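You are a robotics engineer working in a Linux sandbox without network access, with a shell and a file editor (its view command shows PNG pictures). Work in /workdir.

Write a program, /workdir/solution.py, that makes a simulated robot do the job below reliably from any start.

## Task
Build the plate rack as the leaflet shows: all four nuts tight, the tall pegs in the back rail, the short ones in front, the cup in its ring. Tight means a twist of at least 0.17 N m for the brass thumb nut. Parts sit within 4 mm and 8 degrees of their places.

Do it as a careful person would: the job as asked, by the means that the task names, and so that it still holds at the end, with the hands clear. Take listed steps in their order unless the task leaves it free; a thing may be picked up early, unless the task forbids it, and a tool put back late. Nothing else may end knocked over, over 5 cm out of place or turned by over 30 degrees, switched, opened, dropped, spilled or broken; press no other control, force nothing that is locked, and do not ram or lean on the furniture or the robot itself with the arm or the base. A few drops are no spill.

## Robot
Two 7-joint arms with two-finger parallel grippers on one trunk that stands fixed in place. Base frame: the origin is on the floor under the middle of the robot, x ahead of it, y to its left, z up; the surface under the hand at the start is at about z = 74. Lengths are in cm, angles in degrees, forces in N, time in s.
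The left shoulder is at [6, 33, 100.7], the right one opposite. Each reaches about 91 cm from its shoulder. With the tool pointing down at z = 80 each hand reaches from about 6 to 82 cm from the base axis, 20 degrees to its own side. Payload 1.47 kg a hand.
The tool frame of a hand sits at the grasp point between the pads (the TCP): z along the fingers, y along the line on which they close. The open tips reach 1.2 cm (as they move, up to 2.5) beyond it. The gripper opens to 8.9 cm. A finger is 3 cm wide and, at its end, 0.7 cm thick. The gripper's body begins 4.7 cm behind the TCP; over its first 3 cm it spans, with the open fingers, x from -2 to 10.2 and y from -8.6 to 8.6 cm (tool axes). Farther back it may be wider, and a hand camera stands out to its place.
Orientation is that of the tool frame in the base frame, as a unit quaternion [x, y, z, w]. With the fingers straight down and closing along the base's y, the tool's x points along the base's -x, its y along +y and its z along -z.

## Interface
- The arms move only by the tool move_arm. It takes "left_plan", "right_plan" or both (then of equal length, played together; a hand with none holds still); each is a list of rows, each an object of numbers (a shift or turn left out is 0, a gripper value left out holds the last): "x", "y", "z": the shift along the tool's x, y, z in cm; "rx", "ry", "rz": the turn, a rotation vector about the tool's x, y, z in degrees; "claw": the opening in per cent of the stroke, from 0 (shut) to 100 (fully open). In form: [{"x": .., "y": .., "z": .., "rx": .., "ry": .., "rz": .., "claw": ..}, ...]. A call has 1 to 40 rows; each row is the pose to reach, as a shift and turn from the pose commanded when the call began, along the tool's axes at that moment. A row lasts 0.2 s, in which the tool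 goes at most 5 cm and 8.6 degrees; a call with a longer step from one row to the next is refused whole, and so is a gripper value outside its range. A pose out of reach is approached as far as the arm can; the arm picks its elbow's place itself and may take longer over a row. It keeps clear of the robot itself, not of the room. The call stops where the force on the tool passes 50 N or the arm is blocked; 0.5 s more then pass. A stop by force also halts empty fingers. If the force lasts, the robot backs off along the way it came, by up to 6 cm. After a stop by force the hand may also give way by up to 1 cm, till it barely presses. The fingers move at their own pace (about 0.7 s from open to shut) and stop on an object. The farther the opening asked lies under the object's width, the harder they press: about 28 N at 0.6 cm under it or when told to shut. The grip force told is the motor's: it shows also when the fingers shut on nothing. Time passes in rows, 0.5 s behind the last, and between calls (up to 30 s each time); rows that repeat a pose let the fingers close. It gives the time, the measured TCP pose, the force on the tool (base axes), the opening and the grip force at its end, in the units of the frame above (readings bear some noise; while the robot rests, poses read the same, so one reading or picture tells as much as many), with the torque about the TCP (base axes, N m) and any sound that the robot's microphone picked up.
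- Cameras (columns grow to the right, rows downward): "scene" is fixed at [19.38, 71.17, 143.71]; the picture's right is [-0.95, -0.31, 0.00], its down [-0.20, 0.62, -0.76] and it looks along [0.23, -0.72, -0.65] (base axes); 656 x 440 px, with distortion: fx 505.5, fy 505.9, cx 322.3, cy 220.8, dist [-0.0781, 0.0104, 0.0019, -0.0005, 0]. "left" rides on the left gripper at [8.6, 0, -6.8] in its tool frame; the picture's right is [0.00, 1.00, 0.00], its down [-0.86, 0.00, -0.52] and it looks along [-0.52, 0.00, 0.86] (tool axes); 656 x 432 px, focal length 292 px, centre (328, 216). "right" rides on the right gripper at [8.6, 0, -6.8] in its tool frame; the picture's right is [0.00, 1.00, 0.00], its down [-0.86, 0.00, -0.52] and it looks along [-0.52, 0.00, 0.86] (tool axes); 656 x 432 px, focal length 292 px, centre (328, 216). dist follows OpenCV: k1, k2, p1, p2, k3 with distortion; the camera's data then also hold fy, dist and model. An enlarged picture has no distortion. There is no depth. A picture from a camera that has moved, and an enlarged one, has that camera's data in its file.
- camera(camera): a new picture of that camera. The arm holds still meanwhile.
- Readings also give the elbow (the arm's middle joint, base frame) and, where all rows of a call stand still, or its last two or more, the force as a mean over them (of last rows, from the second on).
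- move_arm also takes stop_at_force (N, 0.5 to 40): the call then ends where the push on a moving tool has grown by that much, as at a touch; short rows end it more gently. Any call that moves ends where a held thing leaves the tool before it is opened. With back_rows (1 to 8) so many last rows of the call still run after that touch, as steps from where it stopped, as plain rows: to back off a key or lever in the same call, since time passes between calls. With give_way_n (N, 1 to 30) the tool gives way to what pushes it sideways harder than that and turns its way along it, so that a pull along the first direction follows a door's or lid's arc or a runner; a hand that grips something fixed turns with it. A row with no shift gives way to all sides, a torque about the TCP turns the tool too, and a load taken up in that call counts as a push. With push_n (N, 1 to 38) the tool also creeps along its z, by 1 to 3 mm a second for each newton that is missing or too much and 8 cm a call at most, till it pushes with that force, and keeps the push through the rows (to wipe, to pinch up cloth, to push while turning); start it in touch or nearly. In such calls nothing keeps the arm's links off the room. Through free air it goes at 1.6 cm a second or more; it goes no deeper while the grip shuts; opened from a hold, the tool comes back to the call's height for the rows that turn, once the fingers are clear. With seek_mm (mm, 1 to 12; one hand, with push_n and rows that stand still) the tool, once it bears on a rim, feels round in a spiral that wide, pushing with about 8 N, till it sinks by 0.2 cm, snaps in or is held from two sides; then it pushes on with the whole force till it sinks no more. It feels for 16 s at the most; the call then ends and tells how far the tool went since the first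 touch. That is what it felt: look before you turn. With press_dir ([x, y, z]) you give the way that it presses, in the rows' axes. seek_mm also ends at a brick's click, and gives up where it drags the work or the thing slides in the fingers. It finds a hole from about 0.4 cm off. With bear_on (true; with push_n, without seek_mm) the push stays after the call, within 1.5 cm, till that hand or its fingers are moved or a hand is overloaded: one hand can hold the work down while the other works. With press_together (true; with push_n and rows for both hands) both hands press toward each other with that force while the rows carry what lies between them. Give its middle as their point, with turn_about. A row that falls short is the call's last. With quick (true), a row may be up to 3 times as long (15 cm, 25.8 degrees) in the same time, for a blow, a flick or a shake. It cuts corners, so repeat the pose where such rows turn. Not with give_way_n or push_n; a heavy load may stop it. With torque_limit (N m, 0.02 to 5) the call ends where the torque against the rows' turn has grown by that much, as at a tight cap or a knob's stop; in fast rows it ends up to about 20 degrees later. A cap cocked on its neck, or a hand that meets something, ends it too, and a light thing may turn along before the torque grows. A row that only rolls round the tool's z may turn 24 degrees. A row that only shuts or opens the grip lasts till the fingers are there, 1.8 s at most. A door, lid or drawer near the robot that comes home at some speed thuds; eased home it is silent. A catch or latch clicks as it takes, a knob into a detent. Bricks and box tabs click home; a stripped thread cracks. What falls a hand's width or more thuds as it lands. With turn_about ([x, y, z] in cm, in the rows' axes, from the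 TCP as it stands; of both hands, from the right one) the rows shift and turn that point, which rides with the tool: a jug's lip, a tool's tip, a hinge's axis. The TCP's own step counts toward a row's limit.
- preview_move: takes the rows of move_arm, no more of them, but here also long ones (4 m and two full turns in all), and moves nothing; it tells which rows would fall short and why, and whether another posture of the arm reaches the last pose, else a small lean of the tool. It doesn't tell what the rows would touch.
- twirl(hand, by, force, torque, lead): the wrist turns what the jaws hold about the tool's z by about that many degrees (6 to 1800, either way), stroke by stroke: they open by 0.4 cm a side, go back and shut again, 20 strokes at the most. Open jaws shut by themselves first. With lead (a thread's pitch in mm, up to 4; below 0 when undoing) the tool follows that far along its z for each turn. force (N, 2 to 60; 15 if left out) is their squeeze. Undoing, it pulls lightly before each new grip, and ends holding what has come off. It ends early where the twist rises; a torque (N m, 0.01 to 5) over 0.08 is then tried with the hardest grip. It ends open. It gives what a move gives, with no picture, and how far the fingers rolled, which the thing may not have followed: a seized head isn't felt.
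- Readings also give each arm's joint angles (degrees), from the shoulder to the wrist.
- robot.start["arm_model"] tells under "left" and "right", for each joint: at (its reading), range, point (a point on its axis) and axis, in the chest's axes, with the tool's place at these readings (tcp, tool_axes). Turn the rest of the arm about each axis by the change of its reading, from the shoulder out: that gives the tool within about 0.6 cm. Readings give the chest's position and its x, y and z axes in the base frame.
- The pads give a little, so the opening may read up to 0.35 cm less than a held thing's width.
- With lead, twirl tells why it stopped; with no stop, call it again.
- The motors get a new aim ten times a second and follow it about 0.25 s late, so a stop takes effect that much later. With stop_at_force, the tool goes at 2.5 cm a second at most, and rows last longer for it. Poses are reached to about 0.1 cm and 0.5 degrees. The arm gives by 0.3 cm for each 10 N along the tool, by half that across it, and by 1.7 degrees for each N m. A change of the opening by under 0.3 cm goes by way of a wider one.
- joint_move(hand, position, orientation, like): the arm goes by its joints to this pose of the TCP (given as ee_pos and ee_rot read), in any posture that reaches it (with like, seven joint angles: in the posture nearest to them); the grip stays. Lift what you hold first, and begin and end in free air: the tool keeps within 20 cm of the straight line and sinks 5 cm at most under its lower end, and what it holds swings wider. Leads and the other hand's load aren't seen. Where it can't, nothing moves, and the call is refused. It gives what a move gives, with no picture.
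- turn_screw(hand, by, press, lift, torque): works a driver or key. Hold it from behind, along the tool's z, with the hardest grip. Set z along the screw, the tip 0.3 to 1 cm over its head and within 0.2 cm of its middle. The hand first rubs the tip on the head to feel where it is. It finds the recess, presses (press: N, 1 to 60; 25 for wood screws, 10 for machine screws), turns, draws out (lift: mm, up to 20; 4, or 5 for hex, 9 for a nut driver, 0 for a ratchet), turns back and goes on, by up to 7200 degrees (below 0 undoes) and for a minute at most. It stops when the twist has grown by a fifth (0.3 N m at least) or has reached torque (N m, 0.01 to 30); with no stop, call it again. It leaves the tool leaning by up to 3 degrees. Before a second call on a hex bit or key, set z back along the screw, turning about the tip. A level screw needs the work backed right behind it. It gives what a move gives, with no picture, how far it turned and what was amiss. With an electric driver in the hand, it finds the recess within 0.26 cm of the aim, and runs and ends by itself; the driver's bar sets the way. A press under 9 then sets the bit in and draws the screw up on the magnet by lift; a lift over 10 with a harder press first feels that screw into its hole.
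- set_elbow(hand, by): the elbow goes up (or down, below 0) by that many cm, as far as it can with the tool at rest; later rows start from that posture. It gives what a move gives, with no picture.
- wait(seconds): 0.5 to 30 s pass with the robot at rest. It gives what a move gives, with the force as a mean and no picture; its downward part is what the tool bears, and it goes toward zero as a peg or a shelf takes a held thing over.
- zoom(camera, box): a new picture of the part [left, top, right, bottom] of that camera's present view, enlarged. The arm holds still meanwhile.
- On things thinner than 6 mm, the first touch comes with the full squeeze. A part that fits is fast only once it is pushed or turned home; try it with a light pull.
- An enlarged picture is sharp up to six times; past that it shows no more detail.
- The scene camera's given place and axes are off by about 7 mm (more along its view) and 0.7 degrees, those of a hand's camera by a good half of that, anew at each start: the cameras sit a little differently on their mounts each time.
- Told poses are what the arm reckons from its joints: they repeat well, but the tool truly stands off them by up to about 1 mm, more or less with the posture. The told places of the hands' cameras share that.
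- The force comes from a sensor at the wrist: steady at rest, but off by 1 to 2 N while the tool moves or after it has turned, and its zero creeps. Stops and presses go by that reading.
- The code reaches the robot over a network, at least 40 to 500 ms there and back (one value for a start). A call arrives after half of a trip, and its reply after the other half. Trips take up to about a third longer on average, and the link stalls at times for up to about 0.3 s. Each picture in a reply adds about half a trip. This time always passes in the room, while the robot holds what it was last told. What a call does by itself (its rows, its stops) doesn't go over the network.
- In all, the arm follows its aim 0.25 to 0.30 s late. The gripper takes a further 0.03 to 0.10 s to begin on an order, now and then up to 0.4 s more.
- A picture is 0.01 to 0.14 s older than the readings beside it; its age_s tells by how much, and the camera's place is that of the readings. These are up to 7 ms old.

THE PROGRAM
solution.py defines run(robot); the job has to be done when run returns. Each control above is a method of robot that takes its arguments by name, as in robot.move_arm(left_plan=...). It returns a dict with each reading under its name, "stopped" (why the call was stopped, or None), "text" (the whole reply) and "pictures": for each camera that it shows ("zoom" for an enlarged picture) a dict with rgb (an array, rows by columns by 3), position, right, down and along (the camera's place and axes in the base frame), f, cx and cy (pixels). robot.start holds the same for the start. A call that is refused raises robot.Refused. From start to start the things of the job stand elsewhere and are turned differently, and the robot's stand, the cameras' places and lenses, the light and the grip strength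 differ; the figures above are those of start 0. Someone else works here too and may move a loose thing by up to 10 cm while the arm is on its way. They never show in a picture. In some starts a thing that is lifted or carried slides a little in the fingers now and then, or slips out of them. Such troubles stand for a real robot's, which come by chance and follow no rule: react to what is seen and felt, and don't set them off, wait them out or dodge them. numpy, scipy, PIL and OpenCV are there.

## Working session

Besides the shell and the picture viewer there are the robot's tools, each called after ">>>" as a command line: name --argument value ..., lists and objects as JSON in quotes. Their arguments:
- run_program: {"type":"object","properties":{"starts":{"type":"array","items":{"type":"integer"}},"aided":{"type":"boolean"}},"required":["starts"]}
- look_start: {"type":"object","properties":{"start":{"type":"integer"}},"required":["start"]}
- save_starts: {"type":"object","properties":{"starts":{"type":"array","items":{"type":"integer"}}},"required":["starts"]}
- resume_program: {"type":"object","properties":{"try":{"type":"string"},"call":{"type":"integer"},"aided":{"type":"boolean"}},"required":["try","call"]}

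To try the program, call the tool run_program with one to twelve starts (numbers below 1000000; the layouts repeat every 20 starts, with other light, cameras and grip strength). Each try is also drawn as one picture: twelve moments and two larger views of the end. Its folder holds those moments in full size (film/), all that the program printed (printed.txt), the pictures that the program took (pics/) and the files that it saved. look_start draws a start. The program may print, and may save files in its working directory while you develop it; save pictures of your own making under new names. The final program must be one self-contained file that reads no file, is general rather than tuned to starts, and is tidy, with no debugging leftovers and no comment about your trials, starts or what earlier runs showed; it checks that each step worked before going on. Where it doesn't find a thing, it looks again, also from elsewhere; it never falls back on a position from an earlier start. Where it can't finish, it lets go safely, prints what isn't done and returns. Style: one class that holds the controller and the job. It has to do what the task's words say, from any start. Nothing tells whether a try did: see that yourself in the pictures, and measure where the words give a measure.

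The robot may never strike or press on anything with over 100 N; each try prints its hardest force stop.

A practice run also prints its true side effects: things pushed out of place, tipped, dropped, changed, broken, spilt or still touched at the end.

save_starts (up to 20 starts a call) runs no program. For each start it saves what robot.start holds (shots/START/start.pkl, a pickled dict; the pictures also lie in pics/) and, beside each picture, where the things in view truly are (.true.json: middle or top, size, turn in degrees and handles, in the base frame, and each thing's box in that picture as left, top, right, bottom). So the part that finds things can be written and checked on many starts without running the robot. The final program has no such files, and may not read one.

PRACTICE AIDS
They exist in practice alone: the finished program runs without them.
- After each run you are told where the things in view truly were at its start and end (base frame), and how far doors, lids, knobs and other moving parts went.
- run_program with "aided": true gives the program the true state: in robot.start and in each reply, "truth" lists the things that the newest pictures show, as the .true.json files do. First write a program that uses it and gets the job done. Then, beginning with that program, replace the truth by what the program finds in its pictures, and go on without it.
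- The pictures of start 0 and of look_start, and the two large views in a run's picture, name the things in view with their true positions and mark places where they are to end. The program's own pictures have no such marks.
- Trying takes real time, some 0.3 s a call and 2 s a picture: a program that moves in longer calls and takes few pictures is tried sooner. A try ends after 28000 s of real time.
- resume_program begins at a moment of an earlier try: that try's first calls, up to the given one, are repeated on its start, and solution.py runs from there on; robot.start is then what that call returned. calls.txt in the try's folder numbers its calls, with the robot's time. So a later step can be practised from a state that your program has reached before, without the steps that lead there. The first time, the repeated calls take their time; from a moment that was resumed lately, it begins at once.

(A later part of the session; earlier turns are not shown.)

```bash
cd /workdir && wc -l src/*.py && cat src/control.py
```

```text
  102 src/collect.py
  757 src/control.py
   50 src/dev.py
  379 src/vision.py
 1288 total


# The arm and the hand.
STROKE = 8.9
NEAREST_WRIST, FARTHEST_WRIST = 15.5, 63.3
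KIT_HALF_WIDTH, FRONT_LANE = 47, -15
BARS, PEGS = ('bearer', 'rail'), ('tall peg', 'short peg')
# How high over its seat a part first meets its studs, its hole or its ring.
ENTRY = {'bearer': 4.3, 'rail': 3.1, 'nut': 1.1, 'tall peg': PEG_HOLE_DEPTH, 'short peg': PEG_HOLE_DEPTH, 'cup': .6}
PLAY = {'bearer': .9, 'rail': .9, 'nut': .9, 'tall peg': .9, 'short peg': .9, 'cup': 1.4}
NUT_PITCH, NUT_GRIP_HEIGHT = .1, 2.85
# Twists in N m: the one that shows that a nut has come down, and those tried in turn to tighten it.
SNUG_TWIST, TIGHT_TWISTS = .14, (.27, .23, .2)


@cache
def hand_boxes(opening):
    """Boxes (low corner, high corner) that hold the fingers, the gripper and its camera, in tool axes."""
    tip, half = finger_reach(opening), opening / 2
    knuckle = max(5.5, half + 4.15)
    boxes = [((-2, -knuckle, -11), (2, knuckle, -4.7)), ((-4, -5.2, -30), (4, 5.2, -8.5)),
             ((6.5, -2.1, -10.5), (10.5, 2.1, -5.3)), ((3, -1.5, -15), (8, 1.5, -8))]
    for side, (thick, z0, z1) in product((-1, 1), ((.8, tip - 1.8, tip), (1.3, tip - 3.8, tip - 1.8),
                                                   (2.4, tip - 5, tip - 3.8), (3.3, -5, tip - 5))):
        y0, y1 = sorted((side * half, side * (half + thick)))
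        boxes.append(((-1.5, y0, z0), (1.5, y1, z1)))
    return np.array(boxes)


@cache
def hand_corners(opening):
    return np.vstack([corners(*box.T) for box in hand_boxes(opening)])


def grip_stance(kind, frame, yaw, tilt, off_middle=0.):
    """The stance in which the fingers hold a standing part."""
    sin, cos = np.sin(np.radians(tilt)), np.cos(np.radians(tilt))
    height = max(SIZE[kind][2] - 1, .35 + 2.5 * cos + 1.5 * abs(sin))
    return np.r_[frame[:3, 3] + apply(pose(turn=(0, 0, yaw)), (off_middle, 0, height)), yaw, tilt]


def steps(start, end, stride=4., turn=7.5):
    """Stances from just after start to end, one for each row."""
    way = np.subtract(end, start)
    count = int(max(norm(way[:3]) / stride, norm(way[3:]) / turn)) + 1
    return list(np.linspace(start, end, count + 1)[1:])


def raised(stance, by):
    return stance + np.array([0, 0, by, 0, 0])


def rack_plan():
    """The parts in the leaflet's order, each with its seat in the board's frame."""
    peg_floor = SIZE['frame'][2] - PEG_HOLE_DEPTH
    plan = [('bearer', pose((x, 0, BOARD_TOP), (0, 0, 90))) for x in (STUD_X, -STUD_X)]
    plan += [('rail', pose(seat)) for seat in RAIL_SEATS]
    plan += [('nut', pose(seat)) for seat in NUT_SEATS]
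    plan += [(kind, pose((x, y, peg_floor))) for kind, y in zip(PEGS, (STUD_Y, -STUD_Y)) for x in PEG_HOLES]
    plan += [('cup', pose((RING_X, 0, BOARD_TOP)))]
    return [Record(kind=kind, local=local, done=False) for kind, local in plan]


class RackBuilder:
    """Finds the kit's parts with the hand cameras and fits them one by one.

    A step that goes wrong raises LookupError and is tried anew; RuntimeError ends the job.
    """

    def __init__(self, robot):
        self.robot = robot
        self.reading = dict(robot.start)
        self.shoulders = {hand: np.add(robot.start['chest position'], model['point'][0])
                          for hand, model in robot.start['arm_model'].items() if hand in ('left', 'right')}
        self.mounts = {}
        self.hand = 'right'
        self.aim = self.stance = None
        self.take_bearings()
        self.board = self.leaflet = self.stand = None
        self.loose = {kind: [] for kind in ENTRY}
        self.filled_slots = {kind: list(STAND_SLOTS) for kind in PEGS}
        self.seats = rack_plan()
        self.held = self.mislaid = None

    # Readings and moves

    def call(self, control, **arguments):
        reply = getattr(self.robot, control)(**arguments)
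        self.reading.update(reply)
        return reply

    def read(self, name):
        return self.reading[f'{self.hand}_{name}']

    def tool(self):
        return pose(self.read('ee_pos'), Rotation.from_quat(self.read('ee_rot')).as_rotvec(degrees=True))

    def bearing(self, place, hand=None):
        return heading(place[:3] - self.shoulders[hand or self.hand])

    def wrist_roll(self):
        """The last joint's angle, counted the same way round as the yaw."""
        return self.read('joint angles')[6] * (1 if self.hand == 'left' else -1)

    def take_bearings(self):
        """Takes the measured pose as the commanded one."""
        self.aim = tool = self.tool()
        rough_yaw = self.bearing(tool[:, 3]) + self.wrist_roll()
        yaw = rough_yaw + wrap(heading((-tool[1, 1], tool[0, 1])) - rough_yaw)
        self.stance = np.r_[tool[:3, 3], yaw, heading((-tool[2, 2], tool[2, 0]))]

    def play(self, stances, openings=(), **options):
        """Moves through stances, one a row, and keeps track of the commanded pose; tells why it stopped."""
        while stances:
            count = 1
            while count < min(40, len(stances)) and abs(stances[count][3] - self.stance[3]) < 172:
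                count += 1
            rows = []
            for stance in stances[:count]:
                aim = self.aim.copy() if np.allclose(stance[3:], self.stance[3:]) else tool_pose(stance)
                aim[:3, 3] = stance[:3]
                rows.append(dict(zip(('x', 'y', 'z', 'rx', 'ry', 'rz'), place_and_turn(inv(self.aim) @ aim).tolist())))
            for row, opening in zip(rows, openings):
                row['claw'] = min(100., 100 * float(opening) / STROKE)
            stopped = self.call('move_arm', **{f'{self.hand}_plan': rows}, **options)['stopped']
            if stopped and "row's line" in stopped and np.allclose(stances[count - 1][3:], self.stance[3:]):
                way = stances[count - 1][:3] - self.stance[:3]
                self.stance[:3] += way * (way @ (self.tool()[:3, 3] - self.stance[:3])) / (way @ way + 1e-9)
                self.aim[:3, 3] = self.stance[:3]
            elif stopped:
                self.take_bearings()
            if stopped:
                return stopped
            self.aim, self.stance = aim, stances[count - 1].copy()
            stances, openings = stances[count:], openings[count:]
        return None

    def glide(self, stances, opening=None):
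        """Moves through free air and makes sure that the hand got there with what it holds."""
        stopped = self.play(stances + stances[-1:] * 2, () if opening is None else (opening,))
        self.check_hold()
        if stopped:
            raise LookupError(f'the arm was held up on its way ({stopped})')
        return self.settle()

    def settle(self):
        """With the hand free, draws the reckoned command toward the measured pose; tells whether they were near."""
        error = place_and_turn(inv(self.aim) @ self.tool())
        if norm(error[:3]) > .25 or norm(error[3:]) > .9:
            self.take_bearings()
        else:
            self.aim = self.aim @ pose(.4 * error[:3], .2 * error[3:])
            self.stance[:3] = self.aim[:3, 3]
        return norm(error[:3]) < 1 and norm(error[3:]) < 3

    def lower(self, by, force=6, stride=.25, gentle=0.):
        """Goes straight down, the first stretch of it gently, until something pushes back."""
        middle, end = raised(self.stance, -gentle), raised(self.stance, -by)
        return self.play(steps(self.stance, middle, .08) + steps(middle, end, stride) + [end], stop_at_force=force)

    def set_opening(self, opening):
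        self.play([self.stance] * 2, (opening,))

    def check_hold(self):
        if self.held and self.read('opening') < SIZE[self.held.kind][1] - .55:
            kind, self.held = self.held.kind, None
            raise LookupError(f'the {kind} slipped out of the fingers')

    def part_pose(self):
        return self.tool() @ self.held.grip

    # What stands where, and how to get round it

    def things(self):
        """(kind, pose) of all that is known to stand on the table, the board aside."""
        found = [(kind, frame) for kind, frames in self.loose.items() for frame in frames]
        if self.board is not None:
            found += [(seat.kind, self.board @ seat.local) for seat in self.seats if seat.done]
            found += [('stud', self.board @ pose((x, y, 0))) for x in (-STUD_X, STUD_X) for y in (-STUD_Y, STUD_Y)]
        if self.stand is not None:
            found += [('stand', self.stand)]
            found += [(kind, self.slot_pose(kind, slot)) for kind in PEGS for slot in self.filled_slots[kind]]
        return found

    def slot_pose(self, kind, slot):
        return self.stand @ pose((slot, STAND_ROWS[kind], STAND_FLOOR))

    def others(self, kind=None, frame=None):
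        return [(other, at) for other, at in self.things() if other != kind or norm(at[:2, 3] - frame[:2, 3]) > 1]

    def obstacles(self, kind=None, frame=None):
        """Points on all known things but the given one."""
        return np.vstack([apply(at, hull(other)) for other, at in self.others(kind, frame)] + [np.zeros((1, 3))])

    def room_behind(self, stance, opening):
        """How far the hand stays off the leaflet and the wall, which is no nearer than the leaflet's stand is deep."""
        points = apply(tool_pose(stance), hand_corners(opening))
        if self.held:
            points = np.vstack([points, apply(tool_pose(stance) @ self.held.grip, hull(self.held.kind))])
        if self.leaflet is None:
            return (self.board[0, 3] + 14 if self.board is not None else 55) - points[:, 0].max()
        width, depth, height = SIZE['leaflet']
        x, y, z = apply(inv(self.leaflet), points).T
        beside = np.maximum(np.minimum(abs(x) - width / 2 - .5, KIT_HALF_WIDTH - abs(x)), 0) + np.maximum(z - height - .5, 0)
        return min((LEAFLET_LEAN * z - y + 2 * beside).min(), self.leaflet[0, 3] + depth - points[:, 0].max())

    def stretch(self, stance, hand=None):
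        """The distance from the shoulder to the wrist."""
        tool = tool_pose(stance)
        way = apply(tool, (0, 0, -24.7)) - self.shoulders[hand or self.hand]
        along = way @ tool[:3, 2]
        return np.hypot(along, norm(way - along * tool[:3, 2]) - 7.6)

    def strain(self, stance, opening, obstacles, hand=None):
        """What speaks against a stance: reach, wrist roll and nearness to other things."""
        stretch, roll = self.stretch(stance, hand), abs(stance[3] - self.bearing(stance, hand))
        near = obstacles[norm(obstacles - stance[:3], axis=1) < 17]
        local, boxes = apply(inv(tool_pose(stance)), near)[:, None], hand_boxes(opening)
        outside = np.maximum(boxes[:, 0] - local, local - boxes[:, 1])
        gap = (norm(np.maximum(outside, 0), axis=2) + np.minimum(outside.max(axis=2), 0)).min(initial=9)
        behind = self.room_behind(stance, opening)
        excess = np.maximum([stretch - 53, stretch - 61.5, 24 - stretch, 17 - stretch, roll - 90, roll - 135,
                             1.5 - gap, .3 - gap, 2.5 - behind, .8 - behind], 0)
        return np.sum((excess / (6, .2, 5, .5, 25, 3, .8, .08, 1.2, .08)) ** 2)

    def unwound(self, stance, hand=None):
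        """The same stance, with the yaw that the wrist can roll to."""
        bearing = self.bearing(stance, hand)
        return np.r_[stance[:3], bearing + wrap(stance[3] - bearing), stance[4]]

    def within_reach(self, stance, opening, margin):
        """The stance, shifted on its level as far as the arm's length and the wall demand."""
        stance = stance.copy()
        stance[0] -= max(0, margin - self.room_behind(stance, opening))
        outward = stance[:2] - self.shoulders[self.hand][:2]
        for _ in range(3):
            stretch = self.stretch(stance)
            stance[:2] += outward / norm(outward) * (np.clip(stretch, NEAREST_WRIST, FARTHEST_WRIST) - stretch)
        return stance

    def travel_height(self, start, end, opening):
        """The TCP's height at which the hand and its load pass over everything between two stances."""
        obstacles, height = self.obstacles(), 0
        load = hand_corners(opening)
        if self.held:
            load = np.vstack([load, apply(self.held.grip, hull(self.held.kind))[::3]])
        tree = cKDTree(obstacles[:, :2])
        for stance in steps(start, end, 2., 12.):
            points = apply(tool_pose(stance), load)
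            for point, near in zip(points, tree.query_ball_point(points[:, :2], 3.5)):
                top = obstacles[near, 2].max(initial=TABLE + (1.5 if self.held else 6))
                height = max(height, top + 1.8 + stance[2] - point[2])
        return height

    def route(self, goal, opening):
        """The corners of a way up, across and down; a load goes round in front of the board if that keeps it lower."""
        start = self.stance.copy()
        if norm((goal - start)[[0, 1, 3, 4]]) < 1.5:
            return [start, goal]
        ways = [[start, goal]]
        if self.held:
            lane = [np.r_[end[:3] + self.board[:3, 1] * min(0, FRONT_LANE - apply(inv(self.board), end[:3])[1]), end[3:]]
                    for end in (start, goal)]
            ways.append([start, *lane, goal])
        heights = [max(self.travel_height(a, b, opening) for a, b in pairwise(way)) for way in ways]
        height, way = min(zip(heights, ways), key=lambda choice: choice[0] + 1.5 * len(choice[1]))
        return [start] + [raised(corner, max(0, height - corner[2])) for corner in way] + [goal]

    def travel(self, goal, opening=None):
        """Goes to a stance, clear of all that is known."""
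        width = round(max(self.read('opening'), opening or 0), 1)
        if self.room_behind(goal, opening or width) < min(.2, self.room_behind(self.stance, width) - .1):
            raise LookupError('there is no room for the hand before the leaflet')
        for _ in range(2):
            ends = [(end[:3], self.room_behind(end, width)) for end in (self.stance, goal)]
            stances = [self.stance]
            for a, b in pairwise(self.route(goal, width)):
                for stance in steps(a, b, 3.5 if norm((b - a)[:2]) > 1 else 2.5):
                    margin = min([2.5] + [room + .3 * max(0, norm(stance[:3] - end) - 4) for end, room in ends])
                    stances += steps(stances[-1], self.within_reach(stance, width, margin), 4.6, 8.)
            arrived = self.glide(stances[1:], opening)
            if not arrived or abs(self.wrist_roll() - self.stance[3] + self.bearing(self.stance)) > 25:
                if self.stretch(self.stance) > 30:
                    self.call('set_elbow', hand=self.hand, by=25)
                    self.check_hold()
            if arrived:
                return
            self.take_bearings()
        raise LookupError('the arm did not get to where it was sent')

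    def rise(self):
        self.travel(self.within_reach(raised(self.stance, max(0, 102 - self.stance[2])), 3, 0))

    def park(self):
        side = np.sign(self.shoulders[self.hand][1])
< truncated lines 302-495 >
..., 0, .3), (.15, .1))
        log('rail', place_and_turn(inv(board.pose @ local) @ rail.pose), rail.share, rail.seen)  #D
        return rail.pose @ inv(local) @ seat.local

    def sight(self, kind, frame, freedom):
        """Where a close look shows a part that should be at this pose, or None.  Of a peg only the top counts."""
        mark, offset = ('peg top', pose((0, 0, SIZE[kind][2]))) if kind in PEGS else (kind, pose())
        view = self.look(apply(frame @ offset, hull(mark) * (1 + 4 / SIZE[mark][0], 1 + 4 / SIZE[mark][1], 1)))
        result = fit(self.unhidden(view, kind, frame), mark, frame @ offset, freedom, (.4, .2, .1))
        log('sight', kind, place_and_turn(inv(frame @ offset) @ result.pose), result.share, result.seen)  #D
        return result.pose @ inv(offset) if convincing(mark, result, .2, True) else None

    def measure_grip(self):
        """Finds how the held part sits between the fingers."""
        kind, grip = self.held.kind, self.held.grip
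        leeway = np.vstack([apply(grip, hull(kind)) + shift for shift in ((1, 0, 1), (-.5, 0, -.3))] + [(-1, 0, -1)])
        view = self.look(apply(self.tool(), leeway))
        freedom = (.3, .15, .1, .6 if kind in PEGS else 0, 1, .6 if kind in BARS else 0)
        best = fit(view, kind, view.tool @ grip, freedom, (.4, .2, .1, .06))
        if best.share < .85:
            for x, z, pitch in product((0, -.7, .7), (0, .7, 1.4), (0, -5, 5, -11, 11, -18, 18)):
                trial = fit(view, kind, view.tool @ pose((x, 0, z), (0, pitch, 0)) @ grip,
                            np.multiply(freedom, (3, 1, 8, 1, 5, 1)), (.6, .4, .2, .1, .06))
                if trial.share > best.share + .05 and trial.seen > .2:
                    best = trial
        log('grip', kind, 'change', place_and_turn(inv(view.tool @ grip) @ best.pose), best.share, best.seen)  #D
        if not convincing(kind, best, .2, True):
            raise LookupError(f'the {kind} does not sit in the fingers as it should')
        self.held.grip = inv(view.tool) @ best.pose

    # Picking and placing

    def choose_grip(self, kind, frame, target, hands):
        """The hand and the stances with which a part is best taken from frame to target."""
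        opening = SIZE[kind][1] + PLAY[kind]
        obstacles, choices = self.obstacles(kind, frame), []
        shifts = (0, -2, 2, -4.5) if kind in BARS else (0,)
        for hand, tilt, shift in product(hands, range(0, 49, 8), shifts):
            cost, stances = (tilt / 18) ** 2 + abs(shift) / 2 + (hand != self.hand) + (hand not in self.mounts), []
            for at in (frame, target):
                options = []
                for turn in (0, 180) if kind in BARS else range(0, 360, 15):
                    stance = self.unwound(grip_stance(kind, at, heading(at[:, 0]) + turn, tilt, shift), hand)
                    wish = abs(stance[3] - stances[0][3]) / 200 + abs(wrap(turn, 180)) / 60 if stances else 0
                    options.append((self.strain(stance, opening, obstacles, hand) * (1.5 if stances else 1) + wish, stance))
                strain, stance = min(options, key=lambda option: option[0])
                cost, stances = cost + strain, stances + [stance]
            choices.append(Record(cost=cost, hand=hand, pick=stances[0], place=stances[1], shift=shift))
        return min(choices, key=lambda choice: choice.cost)

    def next_part(self, kind):
        """The pose of the part of this kind that is to be taken next."""
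        if kind in PEGS:
            if self.stand is None:
                self.find_stand()
            frames = [self.slot_pose(kind, slot) for slot in self.filled_slots[kind]]
            if not frames:
                raise RuntimeError(f'no {kind} is left in the stand')
        else:
            if self.mislaid is not None or not self.loose[kind]:
                self.search(kind, lambda view: self.take_stock(view, [kind]), [] if self.mislaid is None else [self.mislaid])
                self.mislaid = None
            frames = self.loose[kind]
        return min(frames, key=lambda frame: norm(frame[:2, 3] - self.shoulders['left'][:2]))

    def look_closely(self, kind, frame):
        """The pose of a part that is about to be picked, seen from right above it."""
        if kind in PEGS:
            view = self.look(apply(self.stand, hull('stand') * 1.1))
            stand = fit(self.unhidden(view, 'stand', self.stand), 'stand', self.stand, upright_freedom('stand'))
            if convincing('stand', stand, .25):
                frame, self.stand = stand.pose @ inv(self.stand) @ frame, stand.pose
                return frame
            self.find_stand()
        else:
            seen = self.sight(kind, frame, upright_freedom(kind))
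            self.loose[kind] = [other for other in self.loose[kind] if other is not frame]
            self.mislaid = frame[:3, 3]
            if seen is not None:
                return seen
        raise LookupError(f'the {kind} was not where it had been seen')

    def pick(self, kind, target):
        """Takes up a part in such a way that it can be set down at target."""
        frame = self.next_part(kind)
        plan = self.choose_grip(kind, frame, target, ['left'] if kind in BARS else self.shoulders)
        log('plan', kind, plan.hand, plan.cost, plan.pick, plan.place, plan.shift)  #D
        self.use(plan.hand)
        self.untwist()
        if self.hand not in self.mounts:
            self.calibrate([self.board @ seat.local for seat in self.seats if seat.kind == 'rail'])
        width, opening = SIZE[kind][1], SIZE[kind][1] + PLAY[kind]
        self.travel(raised(plan.pick, 6.5), opening)
        seen = self.look_closely(kind, frame)
        turn = wrap(heading(seen[:, 0]) - heading(frame[:, 0])) if kind in BARS else 0
        stance = grip_stance(kind, seen, plan.pick[3] + turn, plan.pick[4], plan.shift)
        depth = .5 + seen[2, 3] + SIZE[kind][2] - apply(tool_pose(stance), hand_corners(opening))[:, 2].min()
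        self.glide(steps(self.stance, raised(stance, depth), 1.5))
        if self.lower(depth, 7, .4) and self.stance[2] > stance[2] + .4:
            raise LookupError(f'the fingers met something on their way down to the {kind}')
        self.set_opening(0)
        if kind in PEGS:
            self.filled_slots[kind].remove(min(self.filled_slots[kind], key=lambda slot: norm(self.slot_pose(kind, slot) - seen)))
        if abs(self.read('opening') - width) > .45:
            self.set_opening(opening)
            raise LookupError(f'the fingers did not get hold of the {kind}')
        upright, self.mislaid = pose(seen[:3, 3], (0, 0, stance[3])), None
        grip = inv(self.tool()) @ upright
        self.held = Record(kind=kind, source=upright, pick=stance, place=plan.place,
                           grip=pose((grip[0, 3], 0, grip[2, 3])) @ inv(tool_pose((0, 0, 0, 0, stance[4]))))

    def carrying_stance(self, target, yaw):
        """The stance that stands the held part upright on target."""
        grip = self.held.grip
        stance = np.r_[0, 0, 0, yaw, heading((-grip[2, 2], grip[0, 2]))]
        if self.held.kind in BARS:
            stance[3] += wrap(heading(target[:, 0]) - heading((tool_pose(stance) @ grip)[:, 0]), 180)
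        stance[:3] = target[:3, 3] - (tool_pose(stance) @ grip)[:3, 3]
        return stance

    def bring(self, target, height):
        """Holds the part exactly over target."""
        goal = raised(self.carrying_stance(target, self.stance[3]), height)
        if abs(goal[3] - self.stance[3]) < .1 and abs(goal[4] - self.stance[4]) < .7:
            goal[3:] = self.stance[3:]
        over = raised(goal, max(0, self.stance[2] - goal[2]))
        self.glide(steps(self.stance, over, 1.5, 4.) + steps(over, goal, 1.))
        for _ in range(2):
            part = self.part_pose()
            error = target[:3, 3] + (0, 0, height) - part[:3, 3]
            turn = wrap(heading(target[:, 0]) - heading(part[:, 0]), 180) if self.held.kind == 'rail' else 0
            log('bring', error, turn)  #D
            if norm(error[:2]) < .07 and abs(error[2]) < .15 and abs(turn) < .3:
                return
            self.play([self.stance + np.r_[.7 * error, .7 * turn * (abs(turn) > .3), 0]] * 2)

    def over_seat(self, seat):
        """Carries the part to where the camera sees both it and its seat; gives the seat's pose."""
        kind = seat.kind
        for height in (0, 7, 0):
            target = self.board @ seat.local
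            stance = self.carrying_stance(target, self.held.place[3])
            ahead, aside = pose(turn=(0, 0, stance[3] - heading(self.board[:, 0])))[:2, :2].T
            x = seat.local[0, 3]
            spot = {'bearer': (.7 * x, 0), 'nut': (np.clip(x - 6 * ahead[0], -9, 9), -3 * ahead[1]), 'rail': (5 * ahead[0], 0),
                    'cup': (x, 0) + 7.5 * aside * np.sign(aside @ (1, -1.1))}.get(kind, (x, 0))
            stance[:3] += apply(self.board, (*spot, STUD_TOP + 2.2 + height)) - target[:3, 3]
            stance[2] = max(stance[2], self.travel_height(stance, stance, SIZE[kind][1]) if kind == 'cup' else 0)
            self.travel(stance)
            self.measure_grip()
            target = self.seat_in(self.look(), seat)
            if target is not None:
                return target
            if height:
                self.find_board()
        raise LookupError(f'the place for the {kind} is not to be seen')

    def gap(self, target):
        """How far the held part stands over its seat."""
        self.check_hold()
        return self.part_pose()[2, 3] - target[2, 3]

    def feel_for_seat(self, force):
        self.play([self.stance] * 3, push_n=force, seek_mm=2.5, press_dir=(-self.aim[2, :3]).tolist())
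        self.take_bearings()

    def let_go(self):
        kind, self.held = self.held.kind, None
        self.set_opening(SIZE[kind][1] + PLAY[kind])
        self.settle()

    def insert(self, seat):
        """Sets the held part onto its studs, or into its hole or ring."""
        kind, entry = seat.kind, ENTRY[seat.kind]
        home = .8 if kind == 'nut' else .28
        for _ in range(4):
            target = self.over_seat(seat)
            self.bring(target, entry + .3)
            self.lower(entry + 1.2, 10 if kind in BARS else 6, .2, .6)
            log('gap', kind, self.gap(target), (self.part_pose() - target)[:2, 3])  #D
            if home < self.gap(target) < entry + .3:
                self.feel_for_seat(8)
                log('gap after seek', kind, self.gap(target), (self.part_pose() - target)[:2, 3])  #D
            if -.35 < self.gap(target) < home:
                seen = self.sight(kind, self.part_pose(), (.3, .3, .05, 0, kind in BARS, kind in BARS))
                if seen is not None and norm((seen - target)[:2, 3]) < .8 and abs(seen[2, 0]) < .035:
                    return target
            self.play(steps(self.stance, raised(self.stance, entry + 1 - self.gap(target)), .6))
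        raise LookupError(f'the {kind} did not go into its place')

    def turning_range(self):
        """The span of yaw, half a turn at most, through which the hand rolls most easily where it stands."""
        obstacles, free = self.obstacles(), []
        obstacles = obstacles[obstacles[:, 2] > self.stance[2]]
        for yaw in self.stance[3] - self.wrist_roll() + np.arange(-160, 161, 5):
            stance = np.r_[self.stance[:3], yaw, 0]
            points = apply(tool_pose(stance), hand_corners(3.3))
            crowded = len(obstacles) and cKDTree(obstacles).query(points)[0].min() < 2
            if self.room_behind(stance, 3.3) > 1.2 and not crowded:
                free.append(yaw)
        spans = np.split(free, np.nonzero(np.diff(free) > 6)[0] + 1)
        span = min(spans, key=lambda span: abs(span - self.stance[3]).min(initial=999))
        if len(span) < 10:
            raise RuntimeError('there is no room to turn the nut')
        low = np.clip(self.stance[3] - self.wrist_roll() - 85, span[0], max(span[0], span[-1] - 170))
        return low, min(low + 170, span[-1])

    def stroke(self, place, yaws, pace, twist):
        """Turns the nut from one yaw toward the other, following its thread; tells whether the twist was reached."""
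        start, end = np.r_[place, yaws[0], 0], np.r_[place, yaws[1], 0]
        end[2] = max(TABLE + SIZE['frame'][2] + NUT_GRIP_HEIGHT, end[2] - NUT_PITCH * (yaws[0] - yaws[1]) / 360)
        centred = np.r_[place, self.stance[3], 0]
        self.glide(steps(self.stance, centred, 1., 4.) + steps(centred, start, 4., 22.))
        self.play([self.stance], (0,))
        if abs(self.read('opening') - SIZE['nut'][1]) > .45:
            self.mislaid = place
            raise LookupError('the nut is not on its stud')
        stopped = self.play(steps(self.stance, end, 4., pace), torque_limit=twist)
        self.play([self.stance], (SIZE['nut'][1] + PLAY['nut'],))
        return bool(stopped) and 'torque' in stopped

    def screw_down(self):
        """Runs the held nut down its stud and tightens it."""
        place = self.part_pose()[:3, 3] + (0, 0, NUT_GRIP_HEIGHT)
        low, high = self.turning_range()
        middle = np.clip(self.stance[3] - self.wrist_roll(), low + 22, high - 22)
        self.let_go()
        log('screw', low, high, place)  #D
        for _ in range(int(10 * 360 / (high - low))):
            snug = self.stroke(place, (high, low), 22., SNUG_TWIST)
            place[2] = self.stance[2]
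            if snug and any(self.stroke(place, (middle + 22, middle - 22), 3., twist) for twist in TIGHT_TWISTS):
                log('turned', _ * (high - low))  #D
                return
        raise RuntimeError('a nut does not come tight')

    def fit_part(self, seat):
        if not self.held:
            self.pick(seat.kind, self.board @ seat.local)
        target = self.insert(seat)
        if seat.kind == 'nut':
            self.screw_down()
        else:
            self.let_go()
        self.glide(steps(self.stance, raised(self.stance, 4.5), 1.5))
        self.sight(seat.kind, target, (.3, .3, .3, 0, 0, seat.kind in BARS))
        seat.done = True

    def persist(self, step, *arguments):
        for _ in range(5):
            try:
                return step(*arguments)
            except LookupError as trouble:
                if type(trouble) is not LookupError: raise  #D
                print(f'Trying again: {trouble}.')
                log('TROUBLE', trouble)  #D
        raise RuntimeError('a step went wrong time and again')

    def build(self):
        try:
            if not self.mounts:  #D
                self.persist(self.survey)
            for seat in self.seats:
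                if seat.done: continue  #D
                self.checkpoint()  #D
                self.persist(self.fit_part, seat)
        except (RuntimeError, self.robot.Refused) as trouble:
            print(f'Stopped: {trouble}. Not done:', ', '.join(seat.kind for seat in self.seats if not seat.done))
        self.rise()
```

```bash
cd /workdir && cat ctx.sh seg.sh && W=260 ./ctx.sh 013_42 slipped 16 3
```

```text
#!/bin/bash
# ctx.sh RUN PATTERN BEFORE AFTER [N]
grep -m${5:-1} -B$3 -A$4 -E "$2" runs/${1/_/_start}/log.txt | sed -e "s/stopped in row/row/; s/'stop_at_force': /saf/; s/'torque_limit': /tq/; s/it sank and bears again, or is held from two sides/SANK/; s/the [a-z]* tool went since the first touch/went/; s/view_from_above/vfa/; s/the torque grew by the amount asked/TORQUE/" | cut -c1-${W:-170}
#!/bin/bash
# seg.sh RUN FROMSEAT [TOSEAT]
awk -v a=$2 -v b=${3:-$2} '/^==== SEAT/{on=($3>=a&&$3<=b)} on' runs/$1/log.txt | sed -e "s/stopped in row/row/; s/'stop_at_force': /saf/; s/it sank and bears again, or is held from two sides/SANK/; s/the left tool went since the first touch/went/; s/the right tool went since the first touch/went/; s/ ez [0-9]*//" | cut -c1-${W:-190}
grip rail change [-0.04 -0.03 -0.03 -0. 0.31 -0.15] 0.986 0.704
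#85 V31 over_seat 1
board [-0. -0. -0.05 0. 0. 0.01] 1 0.15
#86 t169.0 l mv 9 [56.19 26.87 82.55] [-86.5 0.2 0.] o2.4/23 J -32 41 46 -65 ez 126
bring [-0.02 -0. 0.06] -0.0771
#87 t173.2 l mv 28 {saf10} [56.19 26.81 80.92] [-86.4 0.2 0.] F [-0.5 0.3 0.5] M [-0.07 -0.02 -0.04] o2.4/24 J -32 41 44 -63 ez 125 row 18: FORCE LINE
gap rail 1.71 [0.02 -0.06]
#88 t180.1 l mv 3 {'push_n': 8, 'seek_mm': 2.5} [56.15 26.94 80.1] [-86. 0.5 0.5] F [0.3 -0.6 1.4] M [-0.01 -0.04 0.01] o2.4/24 J -32 40 43 -62 ez 125 row 3: SANK MEAS {'went': [-0.03, 0.11, -0.82]}
gap after seek rail 0.895 [-0.05 0.06]
#89 t182.3 l mv 6 [56.07 27. 83.25] [-85.9 0.5 1.] o2.44/24 J -34 43 48 -65 ez 126
#90 t185.1 l mv 6 [60.65 22.16 84.55] [-86.7 0.3 0.3] o2.48/24 J -24 40 54 -60 ez 124
#91 V32 measure_grip 1
grip rail change [-0.01 0.05 -0.23 0. -3.42 0.09] 0.92 0.728
#92 V33 over_seat 1
board [-0.01 0.21 0. 0. 0. 2.2] 0.125 0.153
#93 t187.9 l mv 7 [61.18 21.83 90.96] [-86.6 -1.8 -1.6] o0.0/19 J -23 42 61 -60 ez 126 row 5: the held thing left the tool MEAS
TROUBLE the rail slipped out of the fingers
#94 t191.4 l mv 7 [60.35 27.29 95.4] [-90. 14.9 -0.1] o8.88/0 J -42 49 63 -85 ez 127
#95 V34 vfa 1
stock rail [] 0
```

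```bash
cd /workdir && sed -n 298,500p src/control.py
```

```text
    def untwist(self):
        """Brings an upper arm that has wound itself up back to its plain posture."""
        if abs(self.read('joint angles')[2]) > 60:
            self.rise()
            self.travel(np.r_[self.shoulders[self.hand][:2] + (34, 0), 106, 0, 0])
            self.call('joint_move', hand=self.hand, position=self.read('ee_pos'), orientation=self.read('ee_rot'),
                      like=[0, -25, 0, 125, 0, 80, 0])
            self.take_bearings()

    def use(self, hand):
        """Makes this the working hand; the other one goes out of its way."""
        if hand != self.hand:
            self.park()
            self.hand = hand
            self.take_bearings()

    # Looking

    def look(self, points=None):
        """A view from the working hand, enlarged round the given points."""
        mount = self.mounts.get(self.hand, NOMINAL_MOUNT)
        whole = self.robot.start['pictures'][self.hand]
        size = np.array(whole['rgb'].shape[1::-1])
        half = size / 2
        if points is not None:
            pixels = np.clip(project(make_view(whole, self.tool(), mount, 0), points), 0, size)
            half = size / 2 * np.clip(((np.ptp(pixels, axis=0) + 24) / size).max(), 1 / 6, 1)
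            middle = np.clip((pixels.min(axis=0) + pixels.max(axis=0)) / 2, half, size - half)
        if half[0] > .45 * size[0]:
            picture = self.robot.camera(camera=self.hand)['pictures'][self.hand]
        else:
            box = np.r_[middle - half, middle + half].round().astype(int).tolist()
            picture = self.robot.zoom(camera=self.hand, box=box)['pictures']['zoom']
        return make_view(picture, self.tool(), mount, self.read('opening'))

    def unhidden(self, view, kind, frame):
        """The view without what the held part and other things hide of this part."""
        view = Record(**{**vars(view), 'clear': view.clear.copy()})
        things = self.others(kind, frame)
        if self.held and self.held.kind != kind:
            things.append((self.held.kind, view.tool @ self.held.grip))
        for other, at in things:
            higher = at[2, 3] + SIZE[other][2] - frame[2, 3] - SIZE[kind][2]
            if higher > .3 and (kind, other) != ('board', 'stud'):
                cover(view, apply(at, hull(other) * (1 + .4 / np.array(SIZE[other])) - (0, 0, .2)))
        return view

    def view_from_above(self, place, distance, yaw=None):
        """Takes the camera to where it looks down on a place, with the given yaw if that comes easily."""
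        obstacles, choices = self.obstacles(), []
        for roll, tilt in product(range(-120, 121, 20), (0, 15, 30, 45)):
            stance = np.r_[0, 0, 0, self.bearing(place) + roll, tilt]
            stance[:3] = place[:3] - apply(tool_pose(stance) @ NOMINAL_MOUNT, (0, -.2 * distance, distance))
            wish = abs(stance[3] - self.stance[3]) / 150 if yaw is None else abs(wrap(stance[3] - yaw)) / 25
            choices.append((self.strain(stance, STROKE, obstacles) + wish + ((tilt - 20) / 30) ** 2, stance))
        self.travel(min(choices, key=lambda choice: choice[0])[1], None if self.held else STROKE)
        view = self.look()
        if self.leaflet is not None:
            width, _, height = SIZE['leaflet']
            cover(view, apply(self.leaflet, [(x * width, LEAFLET_LEAN * z, z) for x in (-.5, .5) for z in (1.5, height)]))
        return view

    def take_stock(self, view, kinds):
        """Brings the known loose parts up to date with a view; tells which were seen."""
        seen = []
        for kind in kinds:
            found = detect(view, kind) or detect(view, kind, TABLE + BOARD_TOP)
            fitted = [(self.board @ seat.local)[:2, 3] for seat in self.seats if seat.done and seat.kind == kind]
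            found = [frame for frame in found if all(norm(frame[:2, 3] - place) > 2 for place in fitted)]
            hidden = [frame for frame in self.loose[kind]
                      if not shown(view, project(view, apply(frame, hull(kind)))).all()
                      and all(norm(frame[:2, 3] - other[:2, 3]) > 2 for other in found)]
            self.loose[kind] = found + hidden
            seen += found
            log('stock', kind, [place_and_turn(f)[[0, 1, 2, 5]] for f in found], len(hidden))  #D
        return seen

    def search(self, name, finds, first=()):
        """Looks at the given places, then all over the table, until finds(view) gives something."""
        origin = apply(self.board, (BOARD_MIDDLE, 0, 0)) if self.board is not None else np.array([48, 12, TABLE])
        around = [origin + (x, y, 0) for x, y in ((-13, 0), (0, 0), (-13, 25), (4, 27), (-13, -22), (3, -27), (-13, -38))]
        around.sort(key=lambda place: norm(place - (first[0] if len(first) else origin)))
        for distance, turn in ((30 if self.mounts else 38, None), (25 if self.mounts else 38, -70)):
            for place in list(first) + around:
                found = finds(self.view_from_above(place, distance, turn and self.bearing(place) + turn))
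                if len(found):
                    return found
        raise RuntimeError(f'no {name} is to be seen')

    def find_board(self):
        known = [] if self.board is None else [apply(self.board, (BOARD_MIDDLE, 0, 0))]
        self.board = self.search('board', self.boards_in, known)[0]

    def stage(self):
        """What the board looks like by now."""
        missing = {seat.kind for seat in self.seats if not seat.done}
        return 'board' if 'rail' in missing else 'frame' if 'nut' in missing else 'rack'

    def boards_in(self, view):
        """Poses of the board in a view, reckoning with what has been fitted onto it."""
        before, stage, results = self.board, self.stage(), []
        for self.board in guesses(view, 'board', TABLE):
            freedom = upright_freedom('board', 0 if self.hand in self.mounts else 1)
            results.append(fit(self.unhidden(view, stage, self.board), stage, self.board, freedom))
        self.board = before
        results.sort(key=lambda result: -result.share)
        return [pose((*result.pose[:2, 3], TABLE), (0, 0, heading(result.pose[:, 0])))
                for result in results if convincing(stage, result, .25) and (before is None or (
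                    result.pose[:, 0] @ before[:, 0] > .5 and norm(result.pose[:, 3] - before[:, 3]) < 14))]

    def leaflets_in(self, view):
        return [frame for frame in detect(view, 'leaflet') if apply(inv(frame), self.board[:3, 3])[1] < -SIZE['board'][1] / 2]

    def find_stand(self):
        """Finds the pegs' stand, and which of its rows holds the tall ones."""
        def stands_in(view):
            found = []
            for guess in guesses(view, 'stand', TABLE):
                stand = fit(view, 'stand', guess, upright_freedom('stand'))
                tops = [pose((slot, STAND_ROWS[kind], STAND_FLOOR + SIZE[kind][2]))
                        for kind in PEGS for slot in self.filled_slots[kind]]
                if convincing('stand', stand, .4, True):
                    pegs = [fit(view, 'peg top', stand.pose @ top, (.3, .3, 0, 0, 0, 0), (.4, .15)).share for top in tops]
                    found.append((np.mean(pegs), stand.pose))
            return [frame for share, frame in sorted(found, key=lambda one: -one[0]) if share > .55]

        likely = apply(self.board, (BOARD_MIDDLE + 28, 0, 0)) if self.stand is None else self.stand[:3, 3]
        self.stand = self.search('peg stand', stands_in, [likely])[0]
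        log('stand', place_and_turn(self.stand))  #D

    def calibrate(self, rails):
        """Finds how the working hand's camera truly sits, from the rails' holes seen from several sides."""
        middle = np.mean([rail[:3, 3] for rail in rails], axis=0) + (0, 0, SIZE['rail'][2])
        views, way = [], -1 if self.wrist_roll() > 0 else 1
        for roll, distance, aside in ((-90, 21, 0), (0, 30, 11), (0, 30, -11), (90, 21, 0)):
            yaw = self.bearing(middle) + way * roll
            views.append(self.view_from_above(apply(pose(middle, (0, 0, yaw)), (0, aside, 0)), distance, yaw))
        mount = NOMINAL_MOUNT
        for freedom in ((1, 1, 1, 0, 1, 3), (1, 1, 1, 0, 1, 3), (1, 1, 0, 0, 0, 3)):
            sightings = []
            for view, (number, rail) in product(views, enumerate(rails)):
                view.camera = view.tool @ mount
                free = self.unhidden(view, 'rail', rail)
                result = max((fit(free, 'rail', rail @ pose((0, y, 0)), freedom, (1, .6, .3, .15, .1)) for y in (0, -1, 1)),
                             key=lambda result: result.share)
                if convincing('rail', result, .25):
                    sightings.append((view, number, result.match))
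            if sightings:
                mount, rails, scatter = refine_mount(mount, sightings, rails)
        if len({id(view) for view, _, _ in sightings}) < len(views) or scatter > .08:
            raise LookupError('the rails were not seen well enough to check the camera by')
        log('mount', self.hand, place_and_turn(inv(NOMINAL_MOUNT) @ mount), scatter, len(sightings))  #D
        self.mounts[self.hand] = mount

    def survey(self):
        """Finds the board, the leaflet and the loose parts, and checks the left camera."""
        self.use('left')
        self.untwist()
        self.board = (self.boards_in(self.look()) or [None])[0]
        self.find_board()
        for calibrated in (False, True):
            middle = apply(self.board, (BOARD_MIDDLE, 0, 0))
            self.view_from_above(middle - (3, -4, 0), 39, 0)
            self.leaflet, view = None, self.look()
            self.board = (self.boards_in(view) or [self.board])[0]
            self.leaflet = (self.leaflets_in(view) or self.search('leaflet', self.leaflets_in, [middle + (5, 0, 0)]))[0]
            log('board', place_and_turn(self.board), 'leaflet', place_and_turn(self.leaflet))  #D
            if not calibrated:
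                self.loose['cup'] = detect(view, 'cup', TABLE, 1)
                self.calibrate(detect(view, 'rail', TABLE, 1) or
                               self.search('rail', lambda view: detect(view, 'rail', TABLE, 1)))
        kinds = ('bearer', 'rail', 'nut', 'cup')
        self.take_stock(view, kinds)
        self.find_stand()
        self.take_stock(self.view_from_above(middle + (-12, -27, 0), 33), kinds)
        self.take_stock(self.view_from_above(middle + (-6, 26, 0), 33, 75), kinds)
        if not self.loose['cup']:
            self.search('cup', lambda view: self.take_stock(view, ['cup']), [middle + (-16, 26, 0)])

    def seat_in(self, view, seat):
        """The pose of a seat, measured in a view."""
        stage = self.stage()
        board = fit(self.unhidden(view, stage, self.board), stage, self.board, upright_freedom(stage, .05))
        log(stage, place_and_turn(inv(self.board) @ board.pose), board.share, board.seen)  #D
        if not convincing(stage, board, .1):
            return None
        self.board = pose((*board.pose[:2, 3], TABLE), (0, 0, heading(board.pose[:, 0])))
        if seat.kind not in PEGS:
            return board.pose @ seat.local
        local = pose(RAIL_SEATS[PEGS.index(seat.kind)])
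        rail = fit(self.unhidden(view, 'rail', self.board @ local), 'rail', board.pose @ local, (.1, .1, 0, 0, 0, .3), (.15, .1))
        log('rail', place_and_turn(inv(board.pose @ local) @ rail.pose), rail.share, rail.seen)  #D
        return rail.pose @ inv(local) @ seat.local

    def sight(self, kind, frame, freedom):
        """Where a close look shows a part that should be at this pose, or None.  Of a peg only the top counts."""
        mark, offset = ('peg top', pose((0, 0, SIZE[kind][2]))) if kind in PEGS else (kind, pose())
        view = self.look(apply(frame @ offset, hull(mark) * (1 + 4 / SIZE[mark][0], 1 + 4 / SIZE[mark][1], 1)))
        result = fit(self.unhidden(view, kind, frame), mark, frame @ offset, freedom, (.4, .2, .1))
        log('sight', kind, place_and_turn(inv(frame @ offset) @ result.pose), result.share, result.seen)  #D
        return result.pose @ inv(offset) if convincing(mark, result, .2, True) else None
```

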